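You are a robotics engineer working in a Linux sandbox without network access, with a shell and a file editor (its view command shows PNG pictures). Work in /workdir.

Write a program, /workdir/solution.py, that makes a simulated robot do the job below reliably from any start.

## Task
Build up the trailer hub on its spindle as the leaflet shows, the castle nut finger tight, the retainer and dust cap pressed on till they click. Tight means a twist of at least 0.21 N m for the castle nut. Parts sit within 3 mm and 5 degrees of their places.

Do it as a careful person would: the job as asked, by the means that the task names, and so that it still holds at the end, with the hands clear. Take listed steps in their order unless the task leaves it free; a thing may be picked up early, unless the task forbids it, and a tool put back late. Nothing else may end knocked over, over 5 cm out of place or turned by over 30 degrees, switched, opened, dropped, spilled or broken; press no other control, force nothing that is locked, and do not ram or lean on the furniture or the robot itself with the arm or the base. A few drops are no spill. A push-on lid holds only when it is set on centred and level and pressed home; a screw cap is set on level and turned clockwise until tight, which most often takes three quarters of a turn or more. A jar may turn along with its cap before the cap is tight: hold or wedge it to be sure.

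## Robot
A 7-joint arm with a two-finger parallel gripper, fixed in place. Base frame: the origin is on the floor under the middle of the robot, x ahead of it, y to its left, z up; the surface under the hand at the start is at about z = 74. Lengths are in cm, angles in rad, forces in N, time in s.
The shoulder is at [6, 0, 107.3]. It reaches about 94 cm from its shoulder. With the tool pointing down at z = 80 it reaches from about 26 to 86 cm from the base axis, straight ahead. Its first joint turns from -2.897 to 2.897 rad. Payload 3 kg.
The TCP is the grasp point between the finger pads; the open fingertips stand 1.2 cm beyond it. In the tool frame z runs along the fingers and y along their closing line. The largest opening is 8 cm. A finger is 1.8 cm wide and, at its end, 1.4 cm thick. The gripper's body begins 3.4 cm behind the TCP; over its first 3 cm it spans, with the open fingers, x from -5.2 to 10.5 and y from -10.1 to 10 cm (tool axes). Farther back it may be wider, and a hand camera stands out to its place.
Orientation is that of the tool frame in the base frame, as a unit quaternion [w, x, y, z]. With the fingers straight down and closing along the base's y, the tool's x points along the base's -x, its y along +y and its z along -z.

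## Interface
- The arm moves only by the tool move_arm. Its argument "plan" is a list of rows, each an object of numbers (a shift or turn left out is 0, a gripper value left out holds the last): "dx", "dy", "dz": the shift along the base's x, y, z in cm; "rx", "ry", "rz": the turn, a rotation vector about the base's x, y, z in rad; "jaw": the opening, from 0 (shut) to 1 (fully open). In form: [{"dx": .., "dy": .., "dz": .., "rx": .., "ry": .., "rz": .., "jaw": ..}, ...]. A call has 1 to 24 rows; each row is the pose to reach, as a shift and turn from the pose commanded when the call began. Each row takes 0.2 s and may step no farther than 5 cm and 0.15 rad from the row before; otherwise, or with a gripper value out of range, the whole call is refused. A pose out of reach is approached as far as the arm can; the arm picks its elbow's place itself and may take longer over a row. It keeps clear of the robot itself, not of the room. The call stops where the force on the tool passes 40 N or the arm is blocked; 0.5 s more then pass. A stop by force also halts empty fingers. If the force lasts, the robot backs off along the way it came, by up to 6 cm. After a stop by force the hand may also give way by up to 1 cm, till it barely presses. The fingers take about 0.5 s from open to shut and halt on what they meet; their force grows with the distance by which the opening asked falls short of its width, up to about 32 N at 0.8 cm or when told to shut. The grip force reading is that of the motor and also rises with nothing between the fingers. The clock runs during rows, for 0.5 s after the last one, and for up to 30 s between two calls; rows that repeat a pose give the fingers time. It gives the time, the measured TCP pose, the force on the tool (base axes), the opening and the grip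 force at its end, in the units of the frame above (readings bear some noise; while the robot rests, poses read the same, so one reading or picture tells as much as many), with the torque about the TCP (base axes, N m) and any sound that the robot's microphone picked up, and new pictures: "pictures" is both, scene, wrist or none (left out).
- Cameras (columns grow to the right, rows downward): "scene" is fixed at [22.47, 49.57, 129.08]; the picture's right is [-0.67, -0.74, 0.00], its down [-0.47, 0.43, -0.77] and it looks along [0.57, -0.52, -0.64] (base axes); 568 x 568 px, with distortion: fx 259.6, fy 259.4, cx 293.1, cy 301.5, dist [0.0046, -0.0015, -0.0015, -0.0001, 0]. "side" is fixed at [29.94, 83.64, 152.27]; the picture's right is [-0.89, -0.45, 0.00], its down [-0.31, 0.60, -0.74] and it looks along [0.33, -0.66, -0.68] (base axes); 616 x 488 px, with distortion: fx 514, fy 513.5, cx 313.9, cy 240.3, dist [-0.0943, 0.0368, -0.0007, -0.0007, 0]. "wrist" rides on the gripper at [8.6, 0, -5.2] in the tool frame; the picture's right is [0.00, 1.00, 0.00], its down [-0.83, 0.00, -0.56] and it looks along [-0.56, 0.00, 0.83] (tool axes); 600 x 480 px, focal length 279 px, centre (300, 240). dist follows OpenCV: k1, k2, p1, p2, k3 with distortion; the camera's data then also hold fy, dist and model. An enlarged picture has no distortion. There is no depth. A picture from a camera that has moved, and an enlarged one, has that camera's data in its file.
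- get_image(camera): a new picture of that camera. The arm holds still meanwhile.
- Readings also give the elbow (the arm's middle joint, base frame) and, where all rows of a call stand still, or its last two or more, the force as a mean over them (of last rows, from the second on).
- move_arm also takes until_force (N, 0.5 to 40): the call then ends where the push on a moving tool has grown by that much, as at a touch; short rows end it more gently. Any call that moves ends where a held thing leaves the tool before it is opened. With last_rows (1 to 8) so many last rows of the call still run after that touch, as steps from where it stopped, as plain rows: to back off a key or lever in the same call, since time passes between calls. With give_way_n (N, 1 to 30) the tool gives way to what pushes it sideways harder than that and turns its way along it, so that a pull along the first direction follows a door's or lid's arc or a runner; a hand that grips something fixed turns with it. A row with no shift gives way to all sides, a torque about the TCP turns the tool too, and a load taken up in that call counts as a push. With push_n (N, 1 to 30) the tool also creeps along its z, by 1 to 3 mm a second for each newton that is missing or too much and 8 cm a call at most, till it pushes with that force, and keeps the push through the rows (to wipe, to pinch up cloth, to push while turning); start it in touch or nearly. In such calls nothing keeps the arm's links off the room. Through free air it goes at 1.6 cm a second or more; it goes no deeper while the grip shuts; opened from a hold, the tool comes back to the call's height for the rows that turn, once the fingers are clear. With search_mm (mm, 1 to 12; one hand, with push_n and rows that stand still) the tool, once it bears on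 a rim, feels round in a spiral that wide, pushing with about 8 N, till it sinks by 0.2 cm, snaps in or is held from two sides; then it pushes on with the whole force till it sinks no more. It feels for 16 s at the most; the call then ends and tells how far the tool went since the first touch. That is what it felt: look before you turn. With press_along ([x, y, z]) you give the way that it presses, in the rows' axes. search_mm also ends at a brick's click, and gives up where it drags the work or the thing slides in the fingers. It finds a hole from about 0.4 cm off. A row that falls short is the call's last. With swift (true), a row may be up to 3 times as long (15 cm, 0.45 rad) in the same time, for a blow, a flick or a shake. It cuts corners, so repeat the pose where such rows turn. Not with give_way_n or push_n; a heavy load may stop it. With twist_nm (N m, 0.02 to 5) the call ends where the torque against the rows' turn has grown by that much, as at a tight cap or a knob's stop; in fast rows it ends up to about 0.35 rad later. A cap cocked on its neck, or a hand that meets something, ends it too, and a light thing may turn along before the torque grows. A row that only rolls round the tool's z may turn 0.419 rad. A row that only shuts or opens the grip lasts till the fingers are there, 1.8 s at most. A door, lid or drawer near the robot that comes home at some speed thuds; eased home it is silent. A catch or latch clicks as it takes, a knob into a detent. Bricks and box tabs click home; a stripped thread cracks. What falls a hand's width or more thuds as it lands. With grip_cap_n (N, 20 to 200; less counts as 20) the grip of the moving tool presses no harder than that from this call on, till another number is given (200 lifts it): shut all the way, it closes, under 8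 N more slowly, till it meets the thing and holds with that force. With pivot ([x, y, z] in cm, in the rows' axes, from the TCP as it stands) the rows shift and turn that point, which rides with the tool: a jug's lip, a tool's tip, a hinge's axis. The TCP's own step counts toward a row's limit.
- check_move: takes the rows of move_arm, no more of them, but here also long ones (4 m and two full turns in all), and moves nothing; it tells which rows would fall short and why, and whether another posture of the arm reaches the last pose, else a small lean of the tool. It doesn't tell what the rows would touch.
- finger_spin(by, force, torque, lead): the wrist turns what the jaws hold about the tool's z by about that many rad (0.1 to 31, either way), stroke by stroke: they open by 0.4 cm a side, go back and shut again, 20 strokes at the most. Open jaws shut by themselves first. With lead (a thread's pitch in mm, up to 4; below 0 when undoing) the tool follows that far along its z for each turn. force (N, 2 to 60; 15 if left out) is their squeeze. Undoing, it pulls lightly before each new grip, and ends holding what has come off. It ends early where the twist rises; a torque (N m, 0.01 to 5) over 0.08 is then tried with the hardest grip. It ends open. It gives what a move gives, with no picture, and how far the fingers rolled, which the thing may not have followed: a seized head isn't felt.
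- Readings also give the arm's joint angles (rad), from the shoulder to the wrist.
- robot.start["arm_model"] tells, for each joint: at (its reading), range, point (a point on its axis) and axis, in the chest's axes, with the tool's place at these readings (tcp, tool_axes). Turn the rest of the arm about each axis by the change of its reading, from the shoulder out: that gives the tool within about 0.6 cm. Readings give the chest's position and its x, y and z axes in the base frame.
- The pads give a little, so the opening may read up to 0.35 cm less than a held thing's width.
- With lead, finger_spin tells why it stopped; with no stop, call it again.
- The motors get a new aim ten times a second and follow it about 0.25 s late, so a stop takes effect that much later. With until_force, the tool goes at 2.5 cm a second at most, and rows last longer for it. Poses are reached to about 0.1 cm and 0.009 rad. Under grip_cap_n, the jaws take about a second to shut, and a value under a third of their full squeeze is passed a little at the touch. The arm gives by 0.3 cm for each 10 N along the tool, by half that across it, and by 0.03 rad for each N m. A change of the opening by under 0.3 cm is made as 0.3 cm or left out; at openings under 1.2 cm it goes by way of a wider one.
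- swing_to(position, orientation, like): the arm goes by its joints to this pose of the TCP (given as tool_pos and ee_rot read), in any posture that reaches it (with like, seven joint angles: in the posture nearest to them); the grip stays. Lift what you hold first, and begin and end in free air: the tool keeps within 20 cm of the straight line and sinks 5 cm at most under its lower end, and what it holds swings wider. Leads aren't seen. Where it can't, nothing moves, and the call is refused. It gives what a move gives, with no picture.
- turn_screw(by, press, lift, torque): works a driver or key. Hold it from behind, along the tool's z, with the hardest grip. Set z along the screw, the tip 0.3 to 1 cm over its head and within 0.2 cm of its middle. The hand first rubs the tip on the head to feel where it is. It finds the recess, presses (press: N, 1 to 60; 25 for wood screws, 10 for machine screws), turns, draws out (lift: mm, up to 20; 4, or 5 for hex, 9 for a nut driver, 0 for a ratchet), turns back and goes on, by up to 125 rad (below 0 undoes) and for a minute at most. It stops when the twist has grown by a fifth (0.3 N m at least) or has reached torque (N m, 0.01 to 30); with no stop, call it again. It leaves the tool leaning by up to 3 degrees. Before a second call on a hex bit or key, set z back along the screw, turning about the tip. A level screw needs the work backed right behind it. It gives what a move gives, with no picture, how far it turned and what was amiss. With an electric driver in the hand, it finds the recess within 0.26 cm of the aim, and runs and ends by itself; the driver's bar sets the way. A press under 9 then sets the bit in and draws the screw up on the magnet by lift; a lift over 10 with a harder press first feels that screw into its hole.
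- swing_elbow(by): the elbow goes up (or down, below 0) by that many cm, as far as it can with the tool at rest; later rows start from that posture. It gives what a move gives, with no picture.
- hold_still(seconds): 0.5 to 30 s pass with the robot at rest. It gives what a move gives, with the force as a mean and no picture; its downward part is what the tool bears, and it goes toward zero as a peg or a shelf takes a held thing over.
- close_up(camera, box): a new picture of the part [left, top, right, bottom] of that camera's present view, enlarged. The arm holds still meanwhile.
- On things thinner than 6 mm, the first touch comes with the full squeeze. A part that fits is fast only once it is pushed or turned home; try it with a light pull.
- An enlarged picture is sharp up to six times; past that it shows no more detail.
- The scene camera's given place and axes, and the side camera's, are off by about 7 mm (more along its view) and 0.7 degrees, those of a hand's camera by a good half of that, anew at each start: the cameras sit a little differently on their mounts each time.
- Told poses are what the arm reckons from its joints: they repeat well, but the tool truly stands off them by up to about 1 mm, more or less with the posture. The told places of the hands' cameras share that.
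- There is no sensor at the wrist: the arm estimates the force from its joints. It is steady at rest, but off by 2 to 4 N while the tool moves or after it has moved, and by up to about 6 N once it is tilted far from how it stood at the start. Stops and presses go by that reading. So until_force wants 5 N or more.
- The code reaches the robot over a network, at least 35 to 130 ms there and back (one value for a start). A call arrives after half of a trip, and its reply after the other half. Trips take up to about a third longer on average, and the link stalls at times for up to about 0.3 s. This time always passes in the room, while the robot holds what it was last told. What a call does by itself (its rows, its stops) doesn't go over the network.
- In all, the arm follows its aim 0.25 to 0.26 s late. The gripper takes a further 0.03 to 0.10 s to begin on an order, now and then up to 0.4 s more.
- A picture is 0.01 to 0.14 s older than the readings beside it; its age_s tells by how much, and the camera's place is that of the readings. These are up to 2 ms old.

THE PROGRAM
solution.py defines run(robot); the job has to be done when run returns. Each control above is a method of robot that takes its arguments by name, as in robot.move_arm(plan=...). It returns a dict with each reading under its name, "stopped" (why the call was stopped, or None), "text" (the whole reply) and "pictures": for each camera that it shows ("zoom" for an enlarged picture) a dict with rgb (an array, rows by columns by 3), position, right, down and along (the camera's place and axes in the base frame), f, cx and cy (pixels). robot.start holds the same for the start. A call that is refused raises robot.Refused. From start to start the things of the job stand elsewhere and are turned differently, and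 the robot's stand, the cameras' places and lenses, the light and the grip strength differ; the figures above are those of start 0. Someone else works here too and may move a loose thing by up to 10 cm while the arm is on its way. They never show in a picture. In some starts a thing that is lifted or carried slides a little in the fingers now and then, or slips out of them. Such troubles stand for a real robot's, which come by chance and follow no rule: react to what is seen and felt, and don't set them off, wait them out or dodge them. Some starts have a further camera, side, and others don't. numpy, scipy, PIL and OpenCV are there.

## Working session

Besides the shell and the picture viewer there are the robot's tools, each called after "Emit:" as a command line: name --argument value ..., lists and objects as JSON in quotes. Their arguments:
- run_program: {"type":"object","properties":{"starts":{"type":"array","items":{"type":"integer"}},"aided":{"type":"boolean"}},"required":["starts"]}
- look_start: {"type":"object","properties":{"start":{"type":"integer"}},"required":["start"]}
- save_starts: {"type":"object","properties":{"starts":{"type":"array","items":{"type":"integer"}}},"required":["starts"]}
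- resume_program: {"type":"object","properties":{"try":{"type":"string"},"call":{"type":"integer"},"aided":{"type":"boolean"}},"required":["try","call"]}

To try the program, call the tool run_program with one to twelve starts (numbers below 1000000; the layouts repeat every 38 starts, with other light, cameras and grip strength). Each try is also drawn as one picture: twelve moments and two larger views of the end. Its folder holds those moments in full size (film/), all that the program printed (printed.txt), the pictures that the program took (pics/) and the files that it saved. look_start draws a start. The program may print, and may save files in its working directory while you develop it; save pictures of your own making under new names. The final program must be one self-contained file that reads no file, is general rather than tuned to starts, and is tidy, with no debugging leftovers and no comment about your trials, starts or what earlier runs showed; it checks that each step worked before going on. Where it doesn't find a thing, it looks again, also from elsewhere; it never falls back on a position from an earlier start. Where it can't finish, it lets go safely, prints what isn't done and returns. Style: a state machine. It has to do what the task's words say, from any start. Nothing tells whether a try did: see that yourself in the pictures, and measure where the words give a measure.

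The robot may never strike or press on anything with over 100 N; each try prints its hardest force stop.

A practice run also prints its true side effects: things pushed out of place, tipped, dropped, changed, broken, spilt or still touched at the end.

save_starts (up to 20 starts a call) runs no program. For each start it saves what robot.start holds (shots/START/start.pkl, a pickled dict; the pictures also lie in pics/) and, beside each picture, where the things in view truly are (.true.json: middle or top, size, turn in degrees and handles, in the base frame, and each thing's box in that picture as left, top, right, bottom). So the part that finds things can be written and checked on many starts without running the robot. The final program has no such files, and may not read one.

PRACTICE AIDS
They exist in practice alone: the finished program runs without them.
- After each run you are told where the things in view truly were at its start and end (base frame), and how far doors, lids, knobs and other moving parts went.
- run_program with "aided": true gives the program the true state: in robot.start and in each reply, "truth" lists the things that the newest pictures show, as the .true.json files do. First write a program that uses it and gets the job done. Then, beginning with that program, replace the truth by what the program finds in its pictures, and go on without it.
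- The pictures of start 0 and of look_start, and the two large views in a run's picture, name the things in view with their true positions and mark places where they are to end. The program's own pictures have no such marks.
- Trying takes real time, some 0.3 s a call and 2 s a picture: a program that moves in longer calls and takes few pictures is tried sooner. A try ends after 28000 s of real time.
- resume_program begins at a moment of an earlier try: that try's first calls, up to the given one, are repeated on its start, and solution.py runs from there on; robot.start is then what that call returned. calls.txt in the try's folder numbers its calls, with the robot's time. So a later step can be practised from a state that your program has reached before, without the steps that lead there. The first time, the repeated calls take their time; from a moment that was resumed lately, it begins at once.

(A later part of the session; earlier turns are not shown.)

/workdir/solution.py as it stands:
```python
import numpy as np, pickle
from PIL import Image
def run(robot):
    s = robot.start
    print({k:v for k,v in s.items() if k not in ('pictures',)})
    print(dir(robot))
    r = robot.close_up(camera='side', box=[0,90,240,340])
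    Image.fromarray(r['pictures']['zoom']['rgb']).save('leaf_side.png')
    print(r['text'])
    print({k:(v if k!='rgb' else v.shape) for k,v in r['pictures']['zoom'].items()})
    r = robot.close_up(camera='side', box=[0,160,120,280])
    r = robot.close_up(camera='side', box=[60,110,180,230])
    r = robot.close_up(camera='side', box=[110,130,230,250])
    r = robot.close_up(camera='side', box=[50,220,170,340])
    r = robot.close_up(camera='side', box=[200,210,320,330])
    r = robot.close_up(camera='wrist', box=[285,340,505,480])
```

View /workdir/runs/002_start0/pics/001_zoom.png

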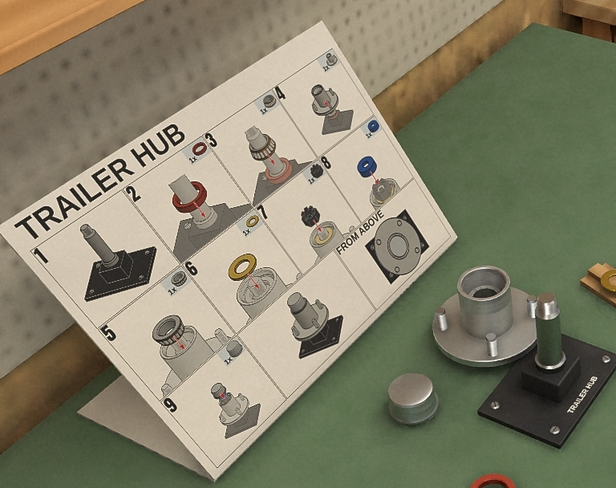

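View /workdir/runs/002_start0/pics/006_zoom.png

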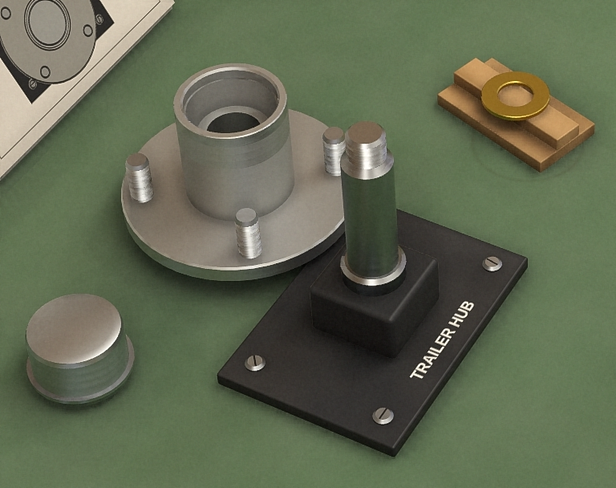

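View /workdir/runs/002_start0/film.png

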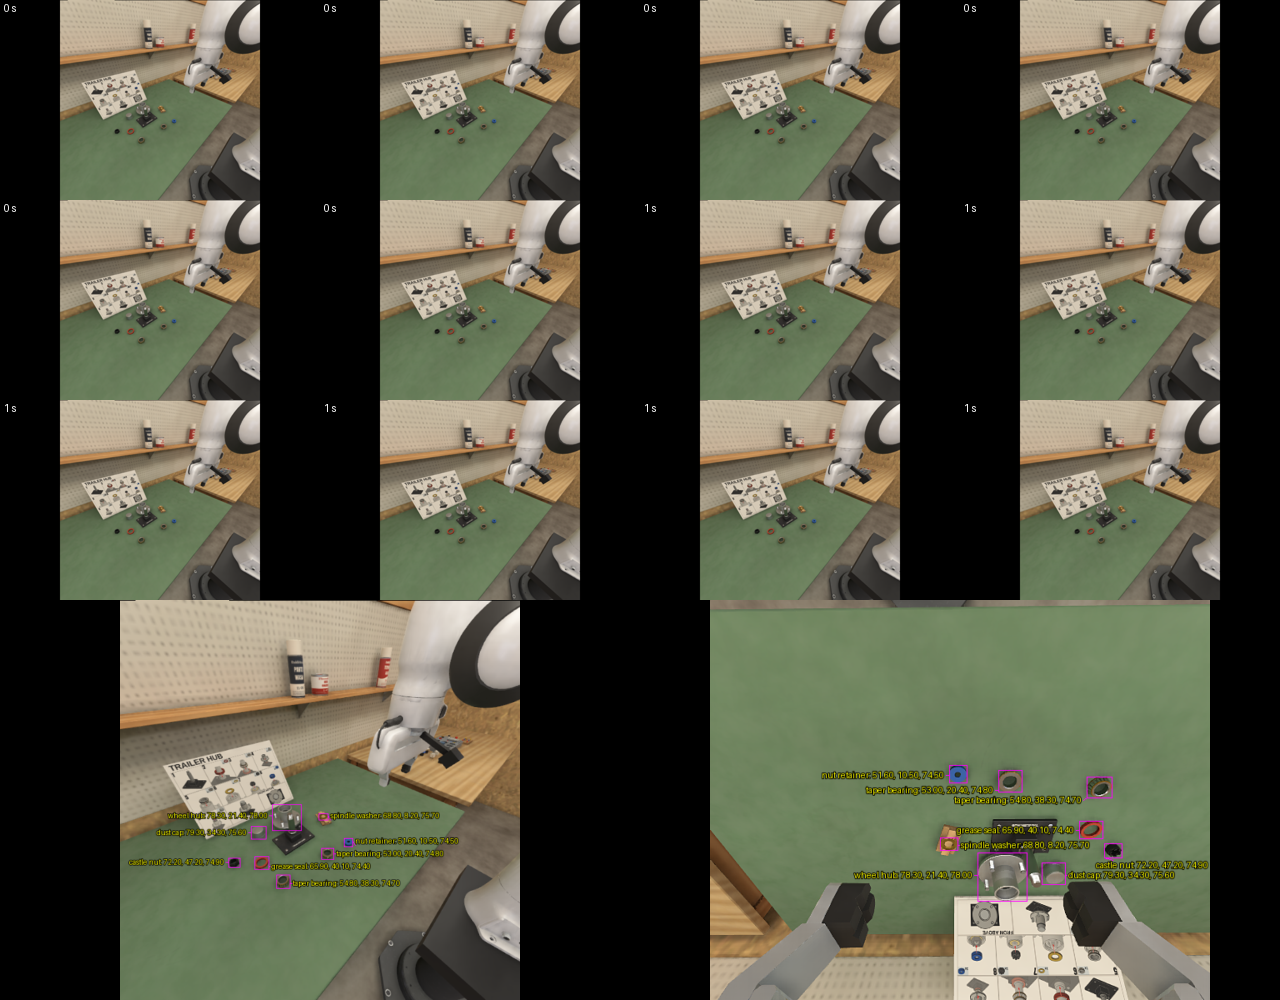

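```bash
cd /workdir; cat > /tmp/a.py <<'EOF'
import pickle, json, numpy as np
from PIL import Image
ims=[]
for s in range(20):
    st=pickle.load(open(f'shots/{s}/start.pkl','rb'))
    print(s, st['tool_pos'], st['ee_rot'], st['opening'], st['chest position'], {k:(v['rgb'].shape, v['f']) for k,v in st['pictures'].items()})
    T={}
    for c in st['pictures']:
        for t in json.load(open(f'shots/{s}/pics/000_{c}.true.json'))['things']:
            T[(t['name'],tuple(t['centre']))]=t
    for t in T.values():
        print('    ',t['name'],t['centre'],t['size'],t['tilt'],t['foot_top_z'])
    ims.append(st['pictures']['wrist']['rgb'])
for k in range(0,20,6):
    sub=ims[k:k+6]
    while len(sub)<6: sub.append(sub[0]*0)
    Image.fromarray(np.vstack([np.hstack(sub[:3]),np.hstack(sub[3:])])).save(f'/tmp/w{k}.png')
EOF
python3 /tmp/a.py
```

```text
0 [39.47, 11.4, 109.25] [0.0, 0.0, 1.0, 0.0] 7.99 [-0.01, 0.01, 107.29] {'scene': ((568, 568, 3), 259.6), 'wrist': ((480, 600, 3), 279.0), 'side': ((488, 616, 3), 514.0)}
     grease seal [65.9, 40.1, 74.4] [4.6, 4.6, 0.9] 0 [74.0, 74.9]
     taper bearing [54.8, 38.3, 74.7] [4.4, 4.4, 1.5] 0 [74.0, 75.5]
     wheel hub [78.3, 21.4, 78.0] [12.4, 12.4, 8.0] 0 [74.0, 82.0]
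     taper bearing [53.0, 20.4, 74.8] [4.4, 4.4, 1.5] 180 [74.0, 75.5]
     spindle washer [68.8, 8.2, 75.7] [3.8, 3.8, 0.3] 0 [75.6, 75.9]
     castle nut [72.2, 47.2, 74.9] [2.9, 3.3, 1.8] 0 [74.0, 75.8]
     nut retainer [51.6, 10.5, 74.5] [3.3, 3.3, 1.0] 0 [74.0, 75.0]
     dust cap [79.3, 34.3, 75.6] [5.2, 5.2, 3.3] 0 [74.0, 77.3]
1 [36.08, 15.12, 107.1] [0.001, 0.0, 1.0, 0.0] 7.99 [0.0, -0.01, 107.3] {'scene': ((568, 568, 3), 234.8), 'wrist': ((480, 600, 3), 279.0), 'side': ((488, 616, 3), 519.2)}
     grease seal [69.4, 35.8, 74.4] [4.6, 4.6, 0.9] 0 [74.0, 74.9]
     taper bearing [60.6, 42.9, 74.7] [4.4, 4.4, 1.5] 0 [74.0, 75.5]
     wheel hub [75.8, 15.2, 78.0] [12.4, 12.4, 8.0] 0 [74.0, 82.0]
     taper bearing [59.8, 5.8, 74.8] [4.4, 4.4, 1.5] 180 [74.0, 75.5]
     spindle washer [61.0, -11.3, 75.7] [3.8, 3.8, 0.3] 0 [75.6, 75.9]
     castle nut [44.8, -8.5, 74.9] [2.9, 3.3, 1.8] 0 [74.0, 75.8]
     nut retainer [69.5, -5.3, 74.5] [3.3, 3.3, 1.0] 0 [74.0, 75.0]
     dust cap [48.8, 25.2, 75.6] [5.2, 5.2, 3.3] 0 [74.0, 77.3]
2 [32.14, 21.55, 115.08] [0.0, -0.001, 1.0, 0.0] 7.99 [0.0, -0.01, 107.32] {'scene': ((568, 568, 3), 312.3), 'wrist': ((480, 600, 3), 279.0), 'side': ((488, 616, 3), 528.9)}
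     grease seal [55.1, 32.2, 74.4] [4.6, 4.6, 0.9] 0 [74.0, 74.9]
     taper bearing [62.5, 47.6, 74.7] [4.4, 4.4, 1.5] 0 [74.0, 75.5]
     wheel hub [76.5, 46.9, 78.0] [12.4, 12.4, 8.0] 0 [74.0, 82.0]
     taper bearing [70.5, 10.1, 74.8] [4.4, 4.4, 1.5] 180 [74.0, 75.5]
     spindle washer [52.8, 9.9, 75.7] [3.8, 3.8, 0.3] 0 [75.6, 75.9]
     castle nut [85.8, 24.8, 74.9] [2.9, 3.3, 1.8] 0 [74.0, 75.8]
     nut retainer [83.3, 14.3, 74.5] [3.3, 3.3, 1.0] 0 [74.0, 75.0]
     dust cap [58.3, 40.2, 75.6] [5.2, 5.2, 3.3] 0 [74.0, 77.3]
3 [32.79, 41.53, 105.77] [0.0, 0.001, 1.0, 0.0] 7.99 [-0.01, 0.01, 107.29] {'scene': ((568, 568, 3), 308.5), 'wrist': ((480, 600, 3), 279.0), 'side': ((488, 616, 3), 508.8)}
     grease seal [26.3, 52.5, 74.4] [4.6, 4.6, 0.9] 0 [74.0, 74.9]
     taper bearing [45.5, 38.4, 74.7] [4.4, 4.4, 1.5] 0 [74.0, 75.5]
     wheel hub [42.9, 67.7, 78.0] [12.4, 12.4, 8.0] 0 [74.0, 82.0]
     taper bearing [61.6, 29.0, 74.8] [4.4, 4.4, 1.5] 180 [74.0, 75.5]
     spindle washer [78.9, 23.4, 75.7] [3.8, 3.8, 0.3] 0 [75.6, 75.9]
     castle nut [80.2, 47.1, 74.9] [2.9, 3.3, 1.8] 0 [74.0, 75.8]
     nut retainer [53.2, 33.1, 74.5] [3.3, 3.3, 1.0] 0 [74.0, 75.0]
     dust cap [70.0, 35.1, 75.6] [5.2, 5.2, 3.3] 0 [74.0, 77.3]
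4 [29.54, 38.5, 115.5] [0.0, 0.0, 1.0, 0.0] 8.0 [-0.01, -0.01, 107.3] {'scene': ((568, 568, 3), 285.3), 'wrist': ((480, 600, 3), 279.0), 'side': ((488, 616, 3), 538.4)}
     grease seal [66.5, 63.1, 74.4] [4.6, 4.6, 0.9] 0 [74.0, 74.9]
     taper bearing [45.8, 48.9, 74.7] [4.4, 4.4, 1.5] 0 [74.0, 75.5]
     wheel hub [71.3, 42.7, 78.0] [12.4, 12.4, 8.0] 0 [74.0, 82.0]
     taper bearing [64.2, 8.1, 74.8] [4.4, 4.4, 1.5] 180 [74.0, 75.5]
     spindle washer [50.3, 5.1, 75.7] [3.8, 3.8, 0.3] 0 [75.6, 75.9]
     castle nut [74.9, 15.2, 74.9] [2.9, 3.3, 1.8] 0 [74.0, 75.8]
     nut retainer [76.6, 5.9, 74.5] [3.3, 3.3, 1.0] 0 [74.0, 75.0]
     dust cap [54.9, 16.0, 75.6] [5.2, 5.2, 3.3] 0 [74.0, 77.3]
5 [46.53, 1.06, 110.69] [0.0, 0.0, 1.0, 0.0] 7.99 [-0.01, 0.01, 107.31] {'scene': ((568, 568, 3), 245.0), 'wrist': ((480, 600, 3), 279.0), 'side': ((488, 616, 3), 560.2)}
     grease seal [57.5, 43.0, 74.4] [4.6, 4.6, 0.9] 0 [74.0, 74.9]
     taper bearing [74.3, 48.7, 74.7] [4.4, 4.4, 1.5] 0 [74.0, 75.5]
     wheel hub [72.7, 35.6, 78.0] [12.4, 12.4, 8.0] 0 [74.0, 82.0]
     taper bearing [47.2, 4.4, 74.8] [4.4, 4.4, 1.5] 180 [74.0, 75.5]
     spindle washer [56.7, -8.6, 75.7] [3.8, 3.8, 0.3] 0 [75.6, 75.9]
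     castle nut [60.9, -19.3, 74.9] [2.9, 3.3, 1.8] 0 [74.0, 75.8]
     nut retainer [80.3, 10.0, 74.5] [3.3, 3.3, 1.0] 0 [74.0, 75.0]
     dust cap [48.6, 19.0, 75.6] [5.2, 5.2, 3.3] 0 [74.0, 77.3]
     washer rest [56.7, -8.6, 74.8] [8.0, 4.4, 1.6] 0 [74.0, 75.6]
6 [36.21, 32.25, 105.39] [0.0, 0.0, 1.0, 0.0] 8.01 [-0.0, -0.01, 107.31] {'scene': ((568, 568, 3), 305.5), 'wrist': ((480, 600, 3), 279.0), 'side': ((488, 616, 3), 482.2)}
     grease seal [51.2, 0.3, 74.4] [4.6, 4.6, 0.9] 0 [74.0, 74.9]
     taper bearing [47.9, 11.5, 74.7] [4.4, 4.4, 1.5] 0 [74.0, 75.5]
     wheel hub [72.1, 15.4, 78.0] [12.4, 12.4, 8.0] 0 [74.0, 82.0]
     taper bearing [58.2, -12.4, 74.8] [4.4, 4.4, 1.5] 180 [74.0, 75.5]
     spindle washer [69.0, -21.1, 75.7] [3.8, 3.8, 0.3] 0 [75.6, 75.9]
     castle nut [47.1, -34.0, 74.9] [2.9, 3.3, 1.8] 0 [74.0, 75.8]
     nut retainer [76.3, -3.0, 74.5] [3.3, 3.3, 1.0] 0 [74.0, 75.0]
     dust cap [43.5, -9.2, 75.6] [5.2, 5.2, 3.3] 0 [74.0, 77.3]
7 [29.11, 41.9, 106.27] [0.0, 0.0, 1.0, 0.0] 8.02 [-0.0, -0.01, 107.3] {'scene': ((568, 568, 3), 268.0), 'wrist': ((480, 600, 3), 279.0), 'side': ((488, 616, 3), 598.5)}
     grease seal [78.2, 26.1, 74.4] [4.6, 4.6, 0.9] 0 [74.0, 74.9]
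     taper bearing [53.8, 26.1, 74.7] [4.4, 4.4, 1.5] 0 [74.0, 75.5]
     wheel hub [68.1, 54.2, 78.0] [12.4, 12.4, 8.0] 0 [74.0, 82.0]
     taper bearing [74.7, 16.8, 74.8] [4.4, 4.4, 1.5] 180 [74.0, 75.5]
     spindle washer [60.8, 0.6, 75.7] [3.8, 3.8, 0.3] 0 [75.6, 75.9]
     castle nut [63.8, 12.8, 74.9] [2.9, 3.3, 1.8] 0 [74.0, 75.8]
     nut retainer [51.3, 11.0, 74.5] [3.3, 3.3, 1.0] 0 [74.0, 75.0]
     dust cap [71.0, 6.3, 75.6] [5.2, 5.2, 3.3] 0 [74.0, 77.3]
8 [37.75, -14.83, 111.82] [0.0, -0.001, 1.0, 0.0] 8.01 [0.01, 0.01, 107.31] {'scene': ((568, 568, 3), 254.1), 'wrist': ((480, 600, 3), 279.0), 'side': ((488, 616, 3), 598.5)}
     grease seal [52.7, 11.4, 74.4] [4.6, 4.6, 0.9] 0 [74.0, 74.9]
     taper bearing [55.0, 28.3, 74.7] [4.4, 4.4, 1.5] 0 [74.0, 75.5]
     wheel hub [70.4, 41.4, 78.0] [12.4, 12.4, 8.0] 0 [74.0, 82.0]
     taper bearing [52.9, -3.3, 74.8] [4.4, 4.4, 1.5] 180 [74.0, 75.5]
     spindle washer [57.0, -21.9, 75.7] [3.8, 3.8, 0.3] 0 [75.6, 75.9]
     castle nut [61.1, -4.2, 74.9] [2.9, 3.3, 1.8] 0 [74.0, 75.8]
     nut retainer [69.3, -26.5, 74.5] [3.3, 3.3, 1.0] 0 [74.0, 75.0]
     dust cap [70.0, -10.8, 75.6] [5.2, 5.2, 3.3] 0 [74.0, 77.3]
     washer rest [57.0, -21.9, 74.8] [8.0, 4.4, 1.6] 0 [74.0, 75.6]
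9 [37.24, 31.09, 108.76] [0.0, -0.001, 1.0, 0.0] 8.02 [-0.01, 0.02, 107.3] {'scene': ((568, 568, 3), 254.6), 'wrist': ((480, 600, 3), 279.0), 'side': ((488, 616, 3), 487.1)}
     grease seal [74.2, 26.7, 74.4] [4.6, 4.6, 0.9] 0 [74.0, 74.9]
     taper bearing [48.6, 57.9, 74.7] [4.4, 4.4, 1.5] 0 [74.0, 75.5]
     wheel hub [70.1, 47.0, 78.0] [12.4, 12.4, 8.0] 0 [74.0, 82.0]
     taper bearing [53.9, 15.1, 74.8] [4.4, 4.4, 1.5] 180 [74.0, 75.5]
     spindle washer [51.2, 4.9, 75.7] [3.8, 3.8, 0.3] 0 [75.6, 75.9]
     castle nut [75.5, 19.5, 74.9] [2.9, 3.3, 1.8] 0 [74.0, 75.8]
     nut retainer [39.4, 20.1, 74.5] [3.3, 3.3, 1.0] 0 [74.0, 75.0]
     dust cap [63.0, 16.7, 75.6] [5.2, 5.2, 3.3] 0 [74.0, 77.3]
10 [33.25, 45.04, 106.88] [0.0, 0.0, 1.0, 0.0] 7.99 [0.01, 0.01, 107.3] {'scene': ((568, 568, 3), 259.7), 'wrist': ((480, 600, 3), 279.0), 'side': ((488, 616, 3), 498.0)}
     grease seal [58.0, 22.2, 74.4] [4.6, 4.6, 0.9] 0 [74.0, 74.9]
     taper bearing [76.1, 50.4, 74.7] [4.4, 4.4, 1.5] 0 [74.0, 75.5]
     wheel hub [55.4, 45.6, 78.0] [12.4, 12.4, 8.0] 0 [74.0, 82.0]
     taper bearing [70.3, 17.5, 74.8] [4.4, 4.4, 1.5] 180 [74.0, 75.5]
     spindle washer [70.6, 5.8, 75.7] [3.8, 3.8, 0.3] 0 [75.6, 75.9]
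     castle nut [83.3, 13.8, 74.9] [2.9, 3.3, 1.8] 0 [74.0, 75.8]
     nut retainer [48.6, 14.6, 74.5] [3.3, 3.3, 1.0] 0 [74.0, 75.0]
     dust cap [70.3, -4.7, 75.6] [5.2, 5.2, 3.3] 0 [74.0, 77.3]
11 [41.26, 25.51, 105.89] [0.0, 0.0, 1.0, 0.0] 7.99 [-0.0, 0.0, 107.32] {'scene': ((568, 568, 3), 278.5), 'wrist': ((480, 600, 3), 279.0), 'side': ((488, 616, 3), 480.5)}
     grease seal [60.5, 51.6, 74.4] [4.6, 4.6, 0.9] 0 [74.0, 74.9]
     taper bearing [61.5, 61.7, 74.7] [4.4, 4.4, 1.5] 0 [74.0, 75.5]
     wheel hub [73.6, 46.7, 78.0] [12.4, 12.4, 8.0] 0 [74.0, 82.0]
     taper bearing [45.5, 19.7, 74.8] [4.4, 4.4, 1.5] 180 [74.0, 75.5]
     spindle washer [49.0, 2.0, 75.7] [3.8, 3.8, 0.3] 0 [75.6, 75.9]
     castle nut [70.3, 16.7, 74.9] [2.9, 3.3, 1.8] 0 [74.0, 75.8]
     nut retainer [72.9, 29.4, 74.5] [3.3, 3.3, 1.0] 0 [74.0, 75.0]
     dust cap [55.0, 15.6, 75.6] [5.2, 5.2, 3.3] 0 [74.0, 77.3]
     washer rest [49.0, 2.0, 74.8] [8.0, 4.4, 1.6] 0 [74.0, 75.6]
12 [42.71, 12.04, 114.41] [0.001, 0.0, 1.0, 0.001] 8.0 [-0.01, -0.02, 107.3] {'scene': ((568, 568, 3), 311.1), 'wrist': ((480, 600, 3), 279.0), 'side': ((488, 616, 3), 523.4)}
     grease seal [61.2, 19.9, 74.4] [4.6, 4.6, 0.9] 0 [74.0, 74.9]
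     taper bearing [71.9, 43.2, 74.7] [4.4, 4.4, 1.5] 0 [74.0, 75.5]
     wheel hub [69.9, 57.6, 78.0] [12.4, 12.4, 8.0] 0 [74.0, 82.0]
     taper bearing [67.0, 11.0, 74.8] [4.4, 4.4, 1.5] 180 [74.0, 75.5]
     spindle washer [58.5, 0.2, 75.7] [3.8, 3.8, 0.3] 0 [75.6, 75.9]
     castle nut [77.2, 22.3, 74.9] [2.9, 3.3, 1.8] 0 [74.0, 75.8]
     nut retainer [78.4, 32.1, 74.5] [3.3, 3.3, 1.0] 0 [74.0, 75.0]
     dust cap [68.7, 1.0, 75.6] [5.2, 5.2, 3.3] 0 [74.0, 77.3]
     washer rest [58.5, 0.2, 74.8] [8.0, 4.4, 1.6] 0 [74.0, 75.6]
13 [33.55, -18.11, 112.31] [-0.001, -0.001, 1.0, 0.0] 8.02 [-0.01, -0.0, 107.31] {'scene': ((568, 568, 3), 263.4), 'wrist': ((480, 600, 3), 279.0), 'side': ((488, 616, 3), 544.1)}
     grease seal [52.6, 20.4, 74.4] [4.6, 4.6, 0.9] 0 [74.0, 74.9]
     taper bearing [62.0, 13.9, 74.7] [4.4, 4.4, 1.5] 0 [74.0, 75.5]
     wheel hub [74.6, 23.5, 78.0] [12.4, 12.4, 8.0] 0 [74.0, 82.0]
     taper bearing [49.8, -18.8, 74.8] [4.4, 4.4, 1.5] 180 [74.0, 75.5]
     spindle washer [64.7, -32.5, 75.7] [3.8, 3.8, 0.3] 0 [75.6, 75.9]
     castle nut [66.9, -12.5, 74.9] [2.9, 3.3, 1.8] 0 [74.0, 75.8]
     nut retainer [79.6, -26.2, 74.5] [3.3, 3.3, 1.0] 0 [74.0, 75.0]
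     dust cap [75.5, -10.3, 75.6] [5.2, 5.2, 3.3] 0 [74.0, 77.3]
14 [40.15, 7.2, 109.06] [0.0, 0.0, 1.0, 0.0] 8.01 [-0.02, 0.01, 107.29] {'scene': ((568, 568, 3), 229.9), 'wrist': ((480, 600, 3), 279.0), 'side': ((488, 616, 3), 598.5)}
     grease seal [55.6, 35.5, 74.4] [4.6, 4.6, 0.9] 0 [74.0, 74.9]
     taper bearing [79.9, 24.6, 74.7] [4.4, 4.4, 1.5] 0 [74.0, 75.5]
     wheel hub [73.3, 37.9, 78.0] [12.4, 12.4, 8.0] 0 [74.0, 82.0]
     taper bearing [58.7, -0.2, 74.8] [4.4, 4.4, 1.5] 180 [74.0, 75.5]
     spindle washer [69.2, -3.9, 75.7] [3.8, 3.8, 0.3] 0 [75.6, 75.9]
     castle nut [51.1, 20.2, 74.9] [2.9, 3.3, 1.8] 0 [74.0, 75.8]
     nut retainer [70.5, 10.0, 74.5] [3.3, 3.3, 1.0] 0 [74.0, 75.0]
     dust cap [37.9, 0.0, 75.6] [5.2, 5.2, 3.3] 0 [74.0, 77.3]
15 [53.59, -1.51, 111.33] [0.0, -0.001, 1.0, 0.0] 7.99 [0.01, -0.01, 107.3] {'scene': ((568, 568, 3), 240.7), 'wrist': ((480, 600, 3), 279.0), 'side': ((488, 616, 3), 578.6)}
     grease seal [46.6, 38.4, 74.4] [4.6, 4.6, 0.9] 0 [74.0, 74.9]
     taper bearing [72.8, 32.4, 74.7] [4.4, 4.4, 1.5] 0 [74.0, 75.5]
     wheel hub [53.2, 21.0, 78.0] [12.4, 12.4, 8.0] 0 [74.0, 82.0]
     taper bearing [51.1, 2.7, 74.8] [4.4, 4.4, 1.5] 180 [74.0, 75.5]
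     spindle washer [60.1, 2.9, 75.7] [3.8, 3.8, 0.3] 0 [75.6, 75.9]
     castle nut [74.0, 25.5, 74.9] [2.9, 3.3, 1.8] 0 [74.0, 75.8]
     nut retainer [71.2, 11.6, 74.5] [3.3, 3.3, 1.0] 0 [74.0, 75.0]
     dust cap [70.8, -2.8, 75.6] [5.2, 5.2, 3.3] 0 [74.0, 77.3]
     washer rest [60.1, 2.9, 74.8] [8.0, 4.4, 1.6] 0 [74.0, 75.6]
16 [39.74, 8.34, 110.84] [0.0, 0.0, 1.0, 0.001] 8.0 [0.01, 0.0, 107.32] {'scene': ((568, 568, 3), 267.5), 'wrist': ((480, 600, 3), 279.0), 'side': ((488, 616, 3), 598.5)}
     grease seal [80.3, 28.7, 74.4] [4.6, 4.6, 0.9] 0 [74.0, 74.9]
     taper bearing [61.0, 36.7, 74.7] [4.4, 4.4, 1.5] 0 [74.0, 75.5]
     wheel hub [78.2, 41.8, 78.0] [12.4, 12.4, 8.0] 0 [74.0, 82.0]
     taper bearing [52.4, 8.8, 74.8] [4.4, 4.4, 1.5] 180 [74.0, 75.5]
     spindle washer [55.2, -3.4, 75.7] [3.8, 3.8, 0.3] 0 [75.6, 75.9]
     castle nut [55.5, 25.5, 74.9] [2.9, 3.3, 1.8] 0 [74.0, 75.8]
     nut retainer [79.6, 18.4, 74.5] [3.3, 3.3, 1.0] 0 [74.0, 75.0]
     dust cap [73.1, -1.5, 75.6] [5.2, 5.2, 3.3] 0 [74.0, 77.3]
     washer rest [55.2, -3.4, 74.8] [8.0, 4.4, 1.6] 0 [74.0, 75.6]
17 [52.31, -10.16, 108.68] [0.0, 0.0, 1.0, 0.0] 8.0 [-0.0, 0.0, 107.3] {'scene': ((568, 568, 3), 252.0), 'wrist': ((480, 600, 3), 279.0), 'side': ((488, 616, 3), 598.5)}
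     grease seal [44.2, 42.8, 74.4] [4.6, 4.6, 0.9] 0 [74.0, 74.9]
     taper bearing [74.1, 55.8, 74.7] [4.4, 4.4, 1.5] 0 [74.0, 75.5]
     wheel hub [72.3, 36.4, 78.0] [12.4, 12.4, 8.0] 0 [74.0, 82.0]
     taper bearing [49.6, 17.8, 74.8] [4.4, 4.4, 1.5] 180 [74.0, 75.5]
     spindle washer [67.9, 5.0, 75.7] [3.8, 3.8, 0.3] 0 [75.6, 75.9]
     castle nut [49.6, 31.8, 74.9] [2.9, 3.3, 1.8] 0 [74.0, 75.8]
     nut retainer [47.6, 3.2, 74.5] [3.3, 3.3, 1.0] 0 [74.0, 75.0]
     dust cap [67.9, 21.6, 75.6] [5.2, 5.2, 3.3] 0 [74.0, 77.3]
     washer rest [67.9, 5.0, 74.8] [8.0, 4.4, 1.6] 0 [74.0, 75.6]
18 [39.76, -10.58, 108.38] [0.001, 0.001, 1.0, 0.0] 8.0 [0.0, -0.01, 107.29] {'scene': ((568, 568, 3), 240.4), 'wrist': ((480, 600, 3), 279.0), 'side': ((488, 616, 3), 513.3)}
     grease seal [54.3, -1.5, 74.4] [4.6, 4.6, 0.9] 0 [74.0, 74.9]
     taper bearing [59.0, 29.6, 74.7] [4.4, 4.4, 1.5] 0 [74.0, 75.5]
     wheel hub [76.6, 20.8, 78.0] [12.4, 12.4, 8.0] 0 [74.0, 82.0]
     taper bearing [42.2, -15.9, 74.8] [4.4, 4.4, 1.5] 180 [74.0, 75.5]
     spindle washer [44.7, -31.8, 75.7] [3.8, 3.8, 0.3] 0 [75.6, 75.9]
     castle nut [67.3, 1.2, 74.9] [2.9, 3.3, 1.8] 0 [74.0, 75.8]
     nut retainer [77.1, -16.4, 74.5] [3.3, 3.3, 1.0] 0 [74.0, 75.0]
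     dust cap [64.7, -36.4, 75.6] [5.2, 5.2, 3.3] 0 [74.0, 77.3]
     washer rest [44.7, -31.8, 74.8] [8.0, 4.4, 1.6] 0 [74.0, 75.6]
19 [33.56, 20.55, 113.36] [0.0, 0.0, 1.0, 0.0] 8.01 [-0.01, 0.0, 107.31] {'scene': ((568, 568, 3), 227.2), 'wrist': ((480, 600, 3), 279.0), 'side': ((488, 616, 3), 447.7)}
     grease seal [68.0, 38.6, 74.4] [4.6, 4.6, 0.9] 0 [74.0, 74.9]
     taper bearing [59.1, 20.1, 74.7] [4.4, 4.4, 1.5] 0 [74.0, 75.5]
     wheel hub [72.4, 18.3, 78.0] [12.4, 12.4, 8.0] 0 [74.0, 82.0]
     taper bearing [67.1, -14.6, 74.8] [4.4, 4.4, 1.5] 180 [74.0, 75.5]
     spindle washer [58.3, -24.3, 75.7] [3.8, 3.8, 0.3] 0 [75.6, 75.9]
     castle nut [55.7, 7.7, 74.9] [2.9, 3.3, 1.8] 0 [74.0, 75.8]
     nut retainer [68.4, -38.4, 74.5] [3.3, 3.3, 1.0] 0 [74.0, 75.0]
     dust cap [75.7, 0.5, 75.6] [5.2, 5.2, 3.3] 0 [74.0, 77.3]
```

View /tmp/w0.png

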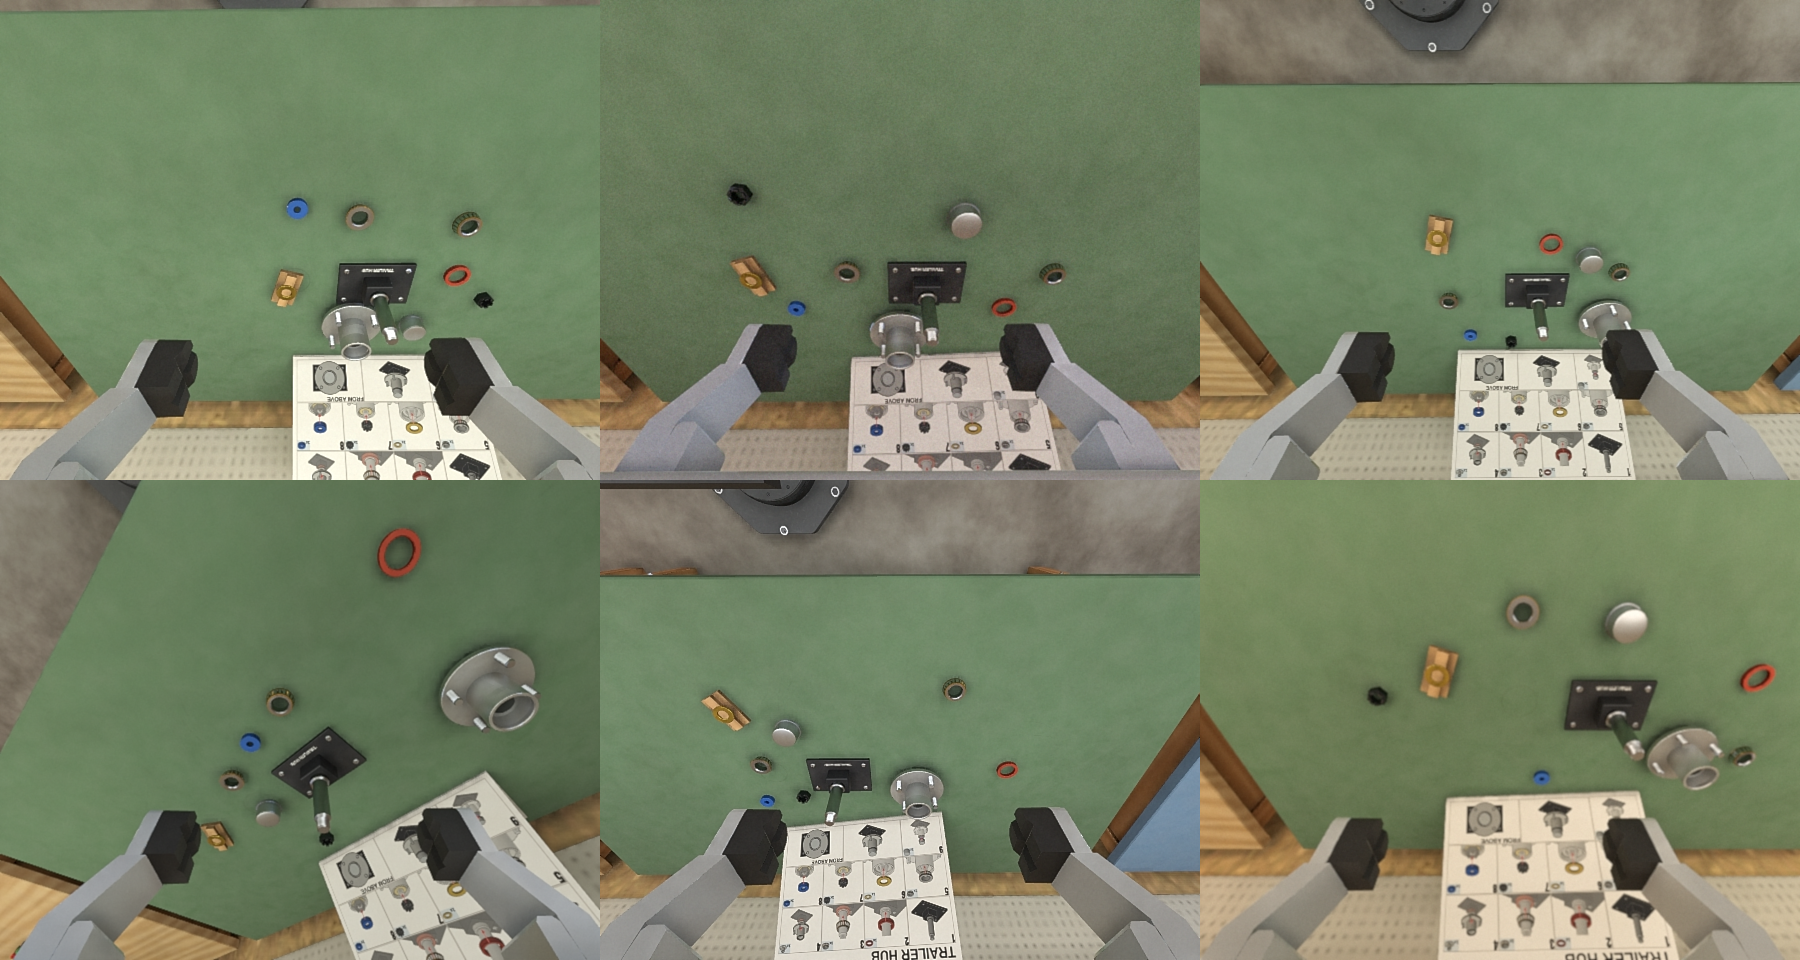

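```bash
cd /workdir; cat > /tmp/a.py <<'EOF'
import pickle, json, numpy as np
from PIL import Image
ims=[]
for s in range(20):
    st=pickle.load(open(f'shots/{s}/start.pkl','rb'))
    ims.append(np.array(Image.fromarray(st['pictures']['scene']['rgb']).resize((380,380))))
Image.fromarray(np.vstack([np.hstack(ims[i:i+5]) for i in range(0,20,5)])).save('/tmp/sc.png')
EOF
python3 /tmp/a.py
```

```text
(no output)
```

View /tmp/sc.png

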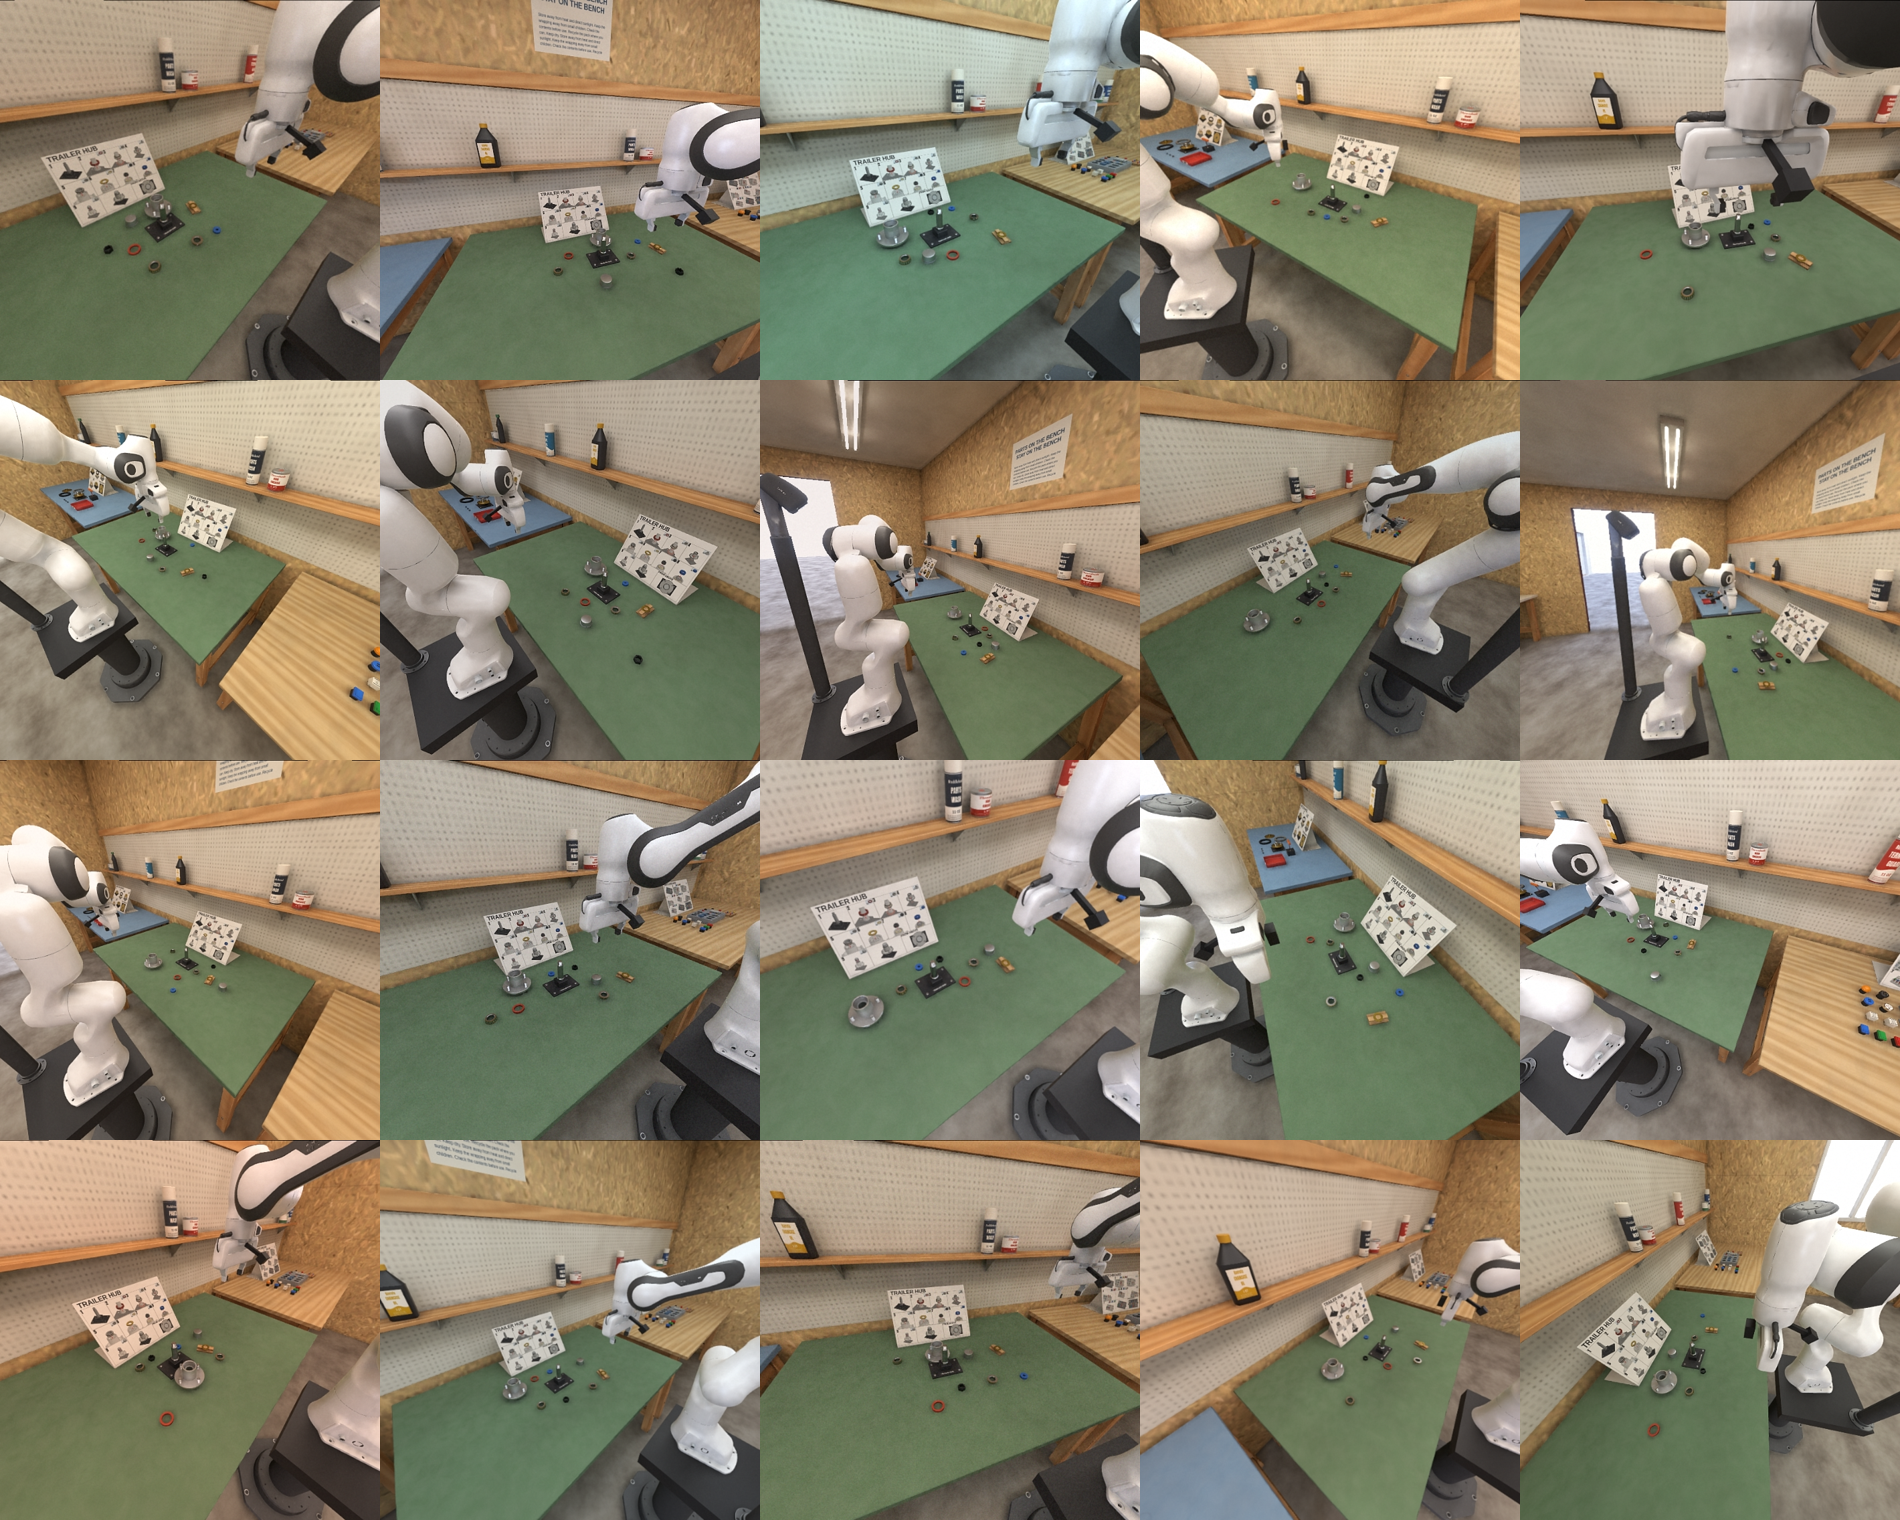

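```bash
cd /workdir; mkdir -p dev; cat > dev/base.py <<'EOF'
import numpy as np, pickle
from scipy.spatial.transform import Rotation as Rot
DOWN = np.array([[-1.,0,0],[0,1,0],[0,0,-1]])
def Rz(a): return Rot.from_rotvec([0,0,a]).as_matrix()
def quat2R(q): return Rot.from_quat([q[1],q[2],q[3],q[0]]).as_matrix()
class Arm:
    def __init__(s, robot):
        s.robot=robot; s.take(robot.start); s.cp=s.p.copy(); s.cR=s.R.copy(); s.log=[]
    def take(s,r):
        s.r=r
        if 'tool_pos' in r:
            s.p=np.array(r['tool_pos'],float); s.R=quat2R(r['ee_rot'])
        return r
    def go(s,p=None,R=None,jaw=None,step=4.5,hold=0,**kw):
        p=s.cp if p is None else np.array(p,float); R=s.cR if R is None else R
        while True:
            d=p-s.cp; w=Rot.from_matrix(R@s.cR.T).as_rotvec()
            n=max(1,int(np.ceil(max(np.linalg.norm(d)/step,np.linalg.norm(w)/0.14))))
            m=min(n,24-hold)
            rows=[]
            for i in list(range(1,m+1))+[m]*hold:
                row=dict(zip(('dx','dy','dz','rx','ry','rz'),map(float,np.r_[d,w]*i/n)))
                if jaw is not None: row['jaw']=jaw
                rows.append(row)
            r=s.take(s.robot.move_arm(plan=rows,**kw))
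            if r['stopped']:
                s.cp=s.p.copy(); s.cR=s.R.copy(); return r
            s.cp=s.cp+d*m/n; s.cR=Rot.from_rotvec(w*m/n).as_matrix()@s.cR
            if m==n: return r
    def shot(s,tag,box=None,cam='wrist'):
        r=s.robot.get_image(camera=cam) if box is None else s.robot.close_up(camera=cam,box=[int(b) for b in box])
        pic=list(r['pictures'].values())[0]
        s.log.append(dict(tag=tag,pic=pic,p=s.p.copy(),R=s.R.copy(),keys=[k for k in r],truth=r.get('truth')))
        return pic
    def save(s): pickle.dump(s.log,open('log.pkl','wb'))
def proj(pic,X):
    d=np.asarray(X,float)-pic['position']
    z=d@pic['along']
    return np.stack([pic['cx']+pic['f']*(d@pic['right'])/z, pic['cy']+pic['f']*(d@pic['down'])/z],-1)
EOF
cat dev/base.py > solution.py; cat >> solution.py <<'EOF'
def run(robot):
    a=Arm(robot)
    T=robot.start['truth']
    r=a.go([66,30,97],Rz(0.25)@Rot.from_rotvec([0,-0.35,0]).as_matrix()@DOWN)
    print(r['text'], a.cp)
    pic=a.shot('leaf')
    for box in [[150,150,450,390],[170,170,320,290],[280,170,430,290],[170,260,320,380],[280,260,430,380]]:
        a.shot('leafz',box)
    for t in T+[dict(name='spindle',centre=[67,25,80],size=[14,14,14])]:
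        c=np.array(t['centre'])
        yaw=np.arctan2(c[1],c[0]-6)
        h=92
        R=Rz(yaw)@DOWN
        r=a.go([c[0]-5*np.cos(yaw),c[1]-5*np.sin(yaw),h],R)
        print(t['name'],r['stopped'],a.p,a.cp)
        pic=a.shot(t['name'])
        uv=proj(pic,c); z=(c-pic['position'])@pic['along']
        s=max(50,t['size'][0]*0.8*279/z)
        a.shot(t['name']+'z',[max(0,uv[0]-s*1.25),max(0,uv[1]-s),min(600,uv[0]+s*1.25),min(480,uv[1]+s)])
    a.save()
EOF
```

```text
(no output)
```

Emit:
run_program --starts '[0]' --aided true

```text
start 0: the program ran to its end; ended at 26 s after 34 calls; force stops 0; side effects: none; picture: runs/003_start0/film.png
truly, at the start (base frame, cm): grease seal middle [65.9, 40.1, 74.4], turned -76.0 degrees; taper bearing middle [54.8, 38.3, 74.7], turned -135.0 degrees; wheel hub middle [78.3, 21.4, 78.0], turned 174.0 degrees; taper bearing middle [53.0, 20.4, 74.8], turned 64.0 degrees; spindle washer middle [68.8, 8.2, 75.7], turned 73.0 degrees; castle nut middle [72.2, 47.2, 74.9], turned 79.0 degrees; nut retainer middle [51.6, 10.5, 74.5], turned 12.0 degrees; dust cap middle [79.3, 34.3, 75.6], turned 13.0 degrees
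truly, at the end (base frame, cm): grease seal middle [65.9, 40.1, 74.4], turned -76.0 degrees; taper bearing middle [54.8, 38.3, 74.7], turned -135.0 degrees; wheel hub middle [78.3, 21.4, 78.0], turned 174.0 degrees; taper bearing middle [53.0, 20.4, 74.8], turned 64.0 degrees; spindle washer middle [68.8, 8.2, 75.7], turned 73.0 degrees; castle nut middle [72.2, 47.2, 74.9], turned 79.0 degrees; nut retainer middle [51.6, 10.5, 74.5], turned 12.0 degrees; dust cap middle [79.3, 34.3, 75.6], turned 13.0 degrees; washer rest middle [68.8, 8.2, 74.8], turned -17.0 degrees; leaflet middle [100.6, 30.0, 87.3], turned -90.0 degrees
time: 2.2
tool_pos: [65.92, 30.02, 97.02]
ee_rot: [0.171, -0.123, 0.977, 0.021]
force: [-1.9, 0.0, 0.9]
wrist_torque: [0.07, -0.08, -0.01]
opening: 7.99
gripper_force: 0.0
joint angles: [0.384, 0.347, 0.087, 1.984, -0.222, 0.482, 0.389]
elbow: [22.9, 7.59, 134.19]
joints allow a turn about the tool's z of: [2.443, -4.538]
chest position: [-0.03, 0.01, 107.29]
chest axes: [[1.0, 0.0, 0.0002], [0.0, 1.0, 0.0], [-0.0002, 0.0, 1.0]] [66. 30. 97.]
grease seal None [61.69 37.29 92.  ] [61.74509193 37.3185006  92.        ]
taper bearing None [50.81 35.14 92.02] [50.86673078 35.21302846 92.        ]
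wheel hub None [73.5  20.09 92.03] [73.50560824 19.98091309 92.        ]
taper bearing None [48.46 18.45 92.01] [48.41340944 18.40922452 92.        ]
spindle washer None [63.83  7.55 91.99] [63.84208604  7.55262907 92.        ]
castle nut None [68.19 44.27 92.06] [68.12884098 44.29730052 92.        ]
nut retainer None [46.75  9.27 91.96] [46.72750432  9.37804376 92.        ]
dust cap None [74.75 32.13 91.93] [74.77129654 32.18083862 92.        ]
spindle None [62.4  23.18 92.03] [62.37347431 23.10388291 92.        ]
```

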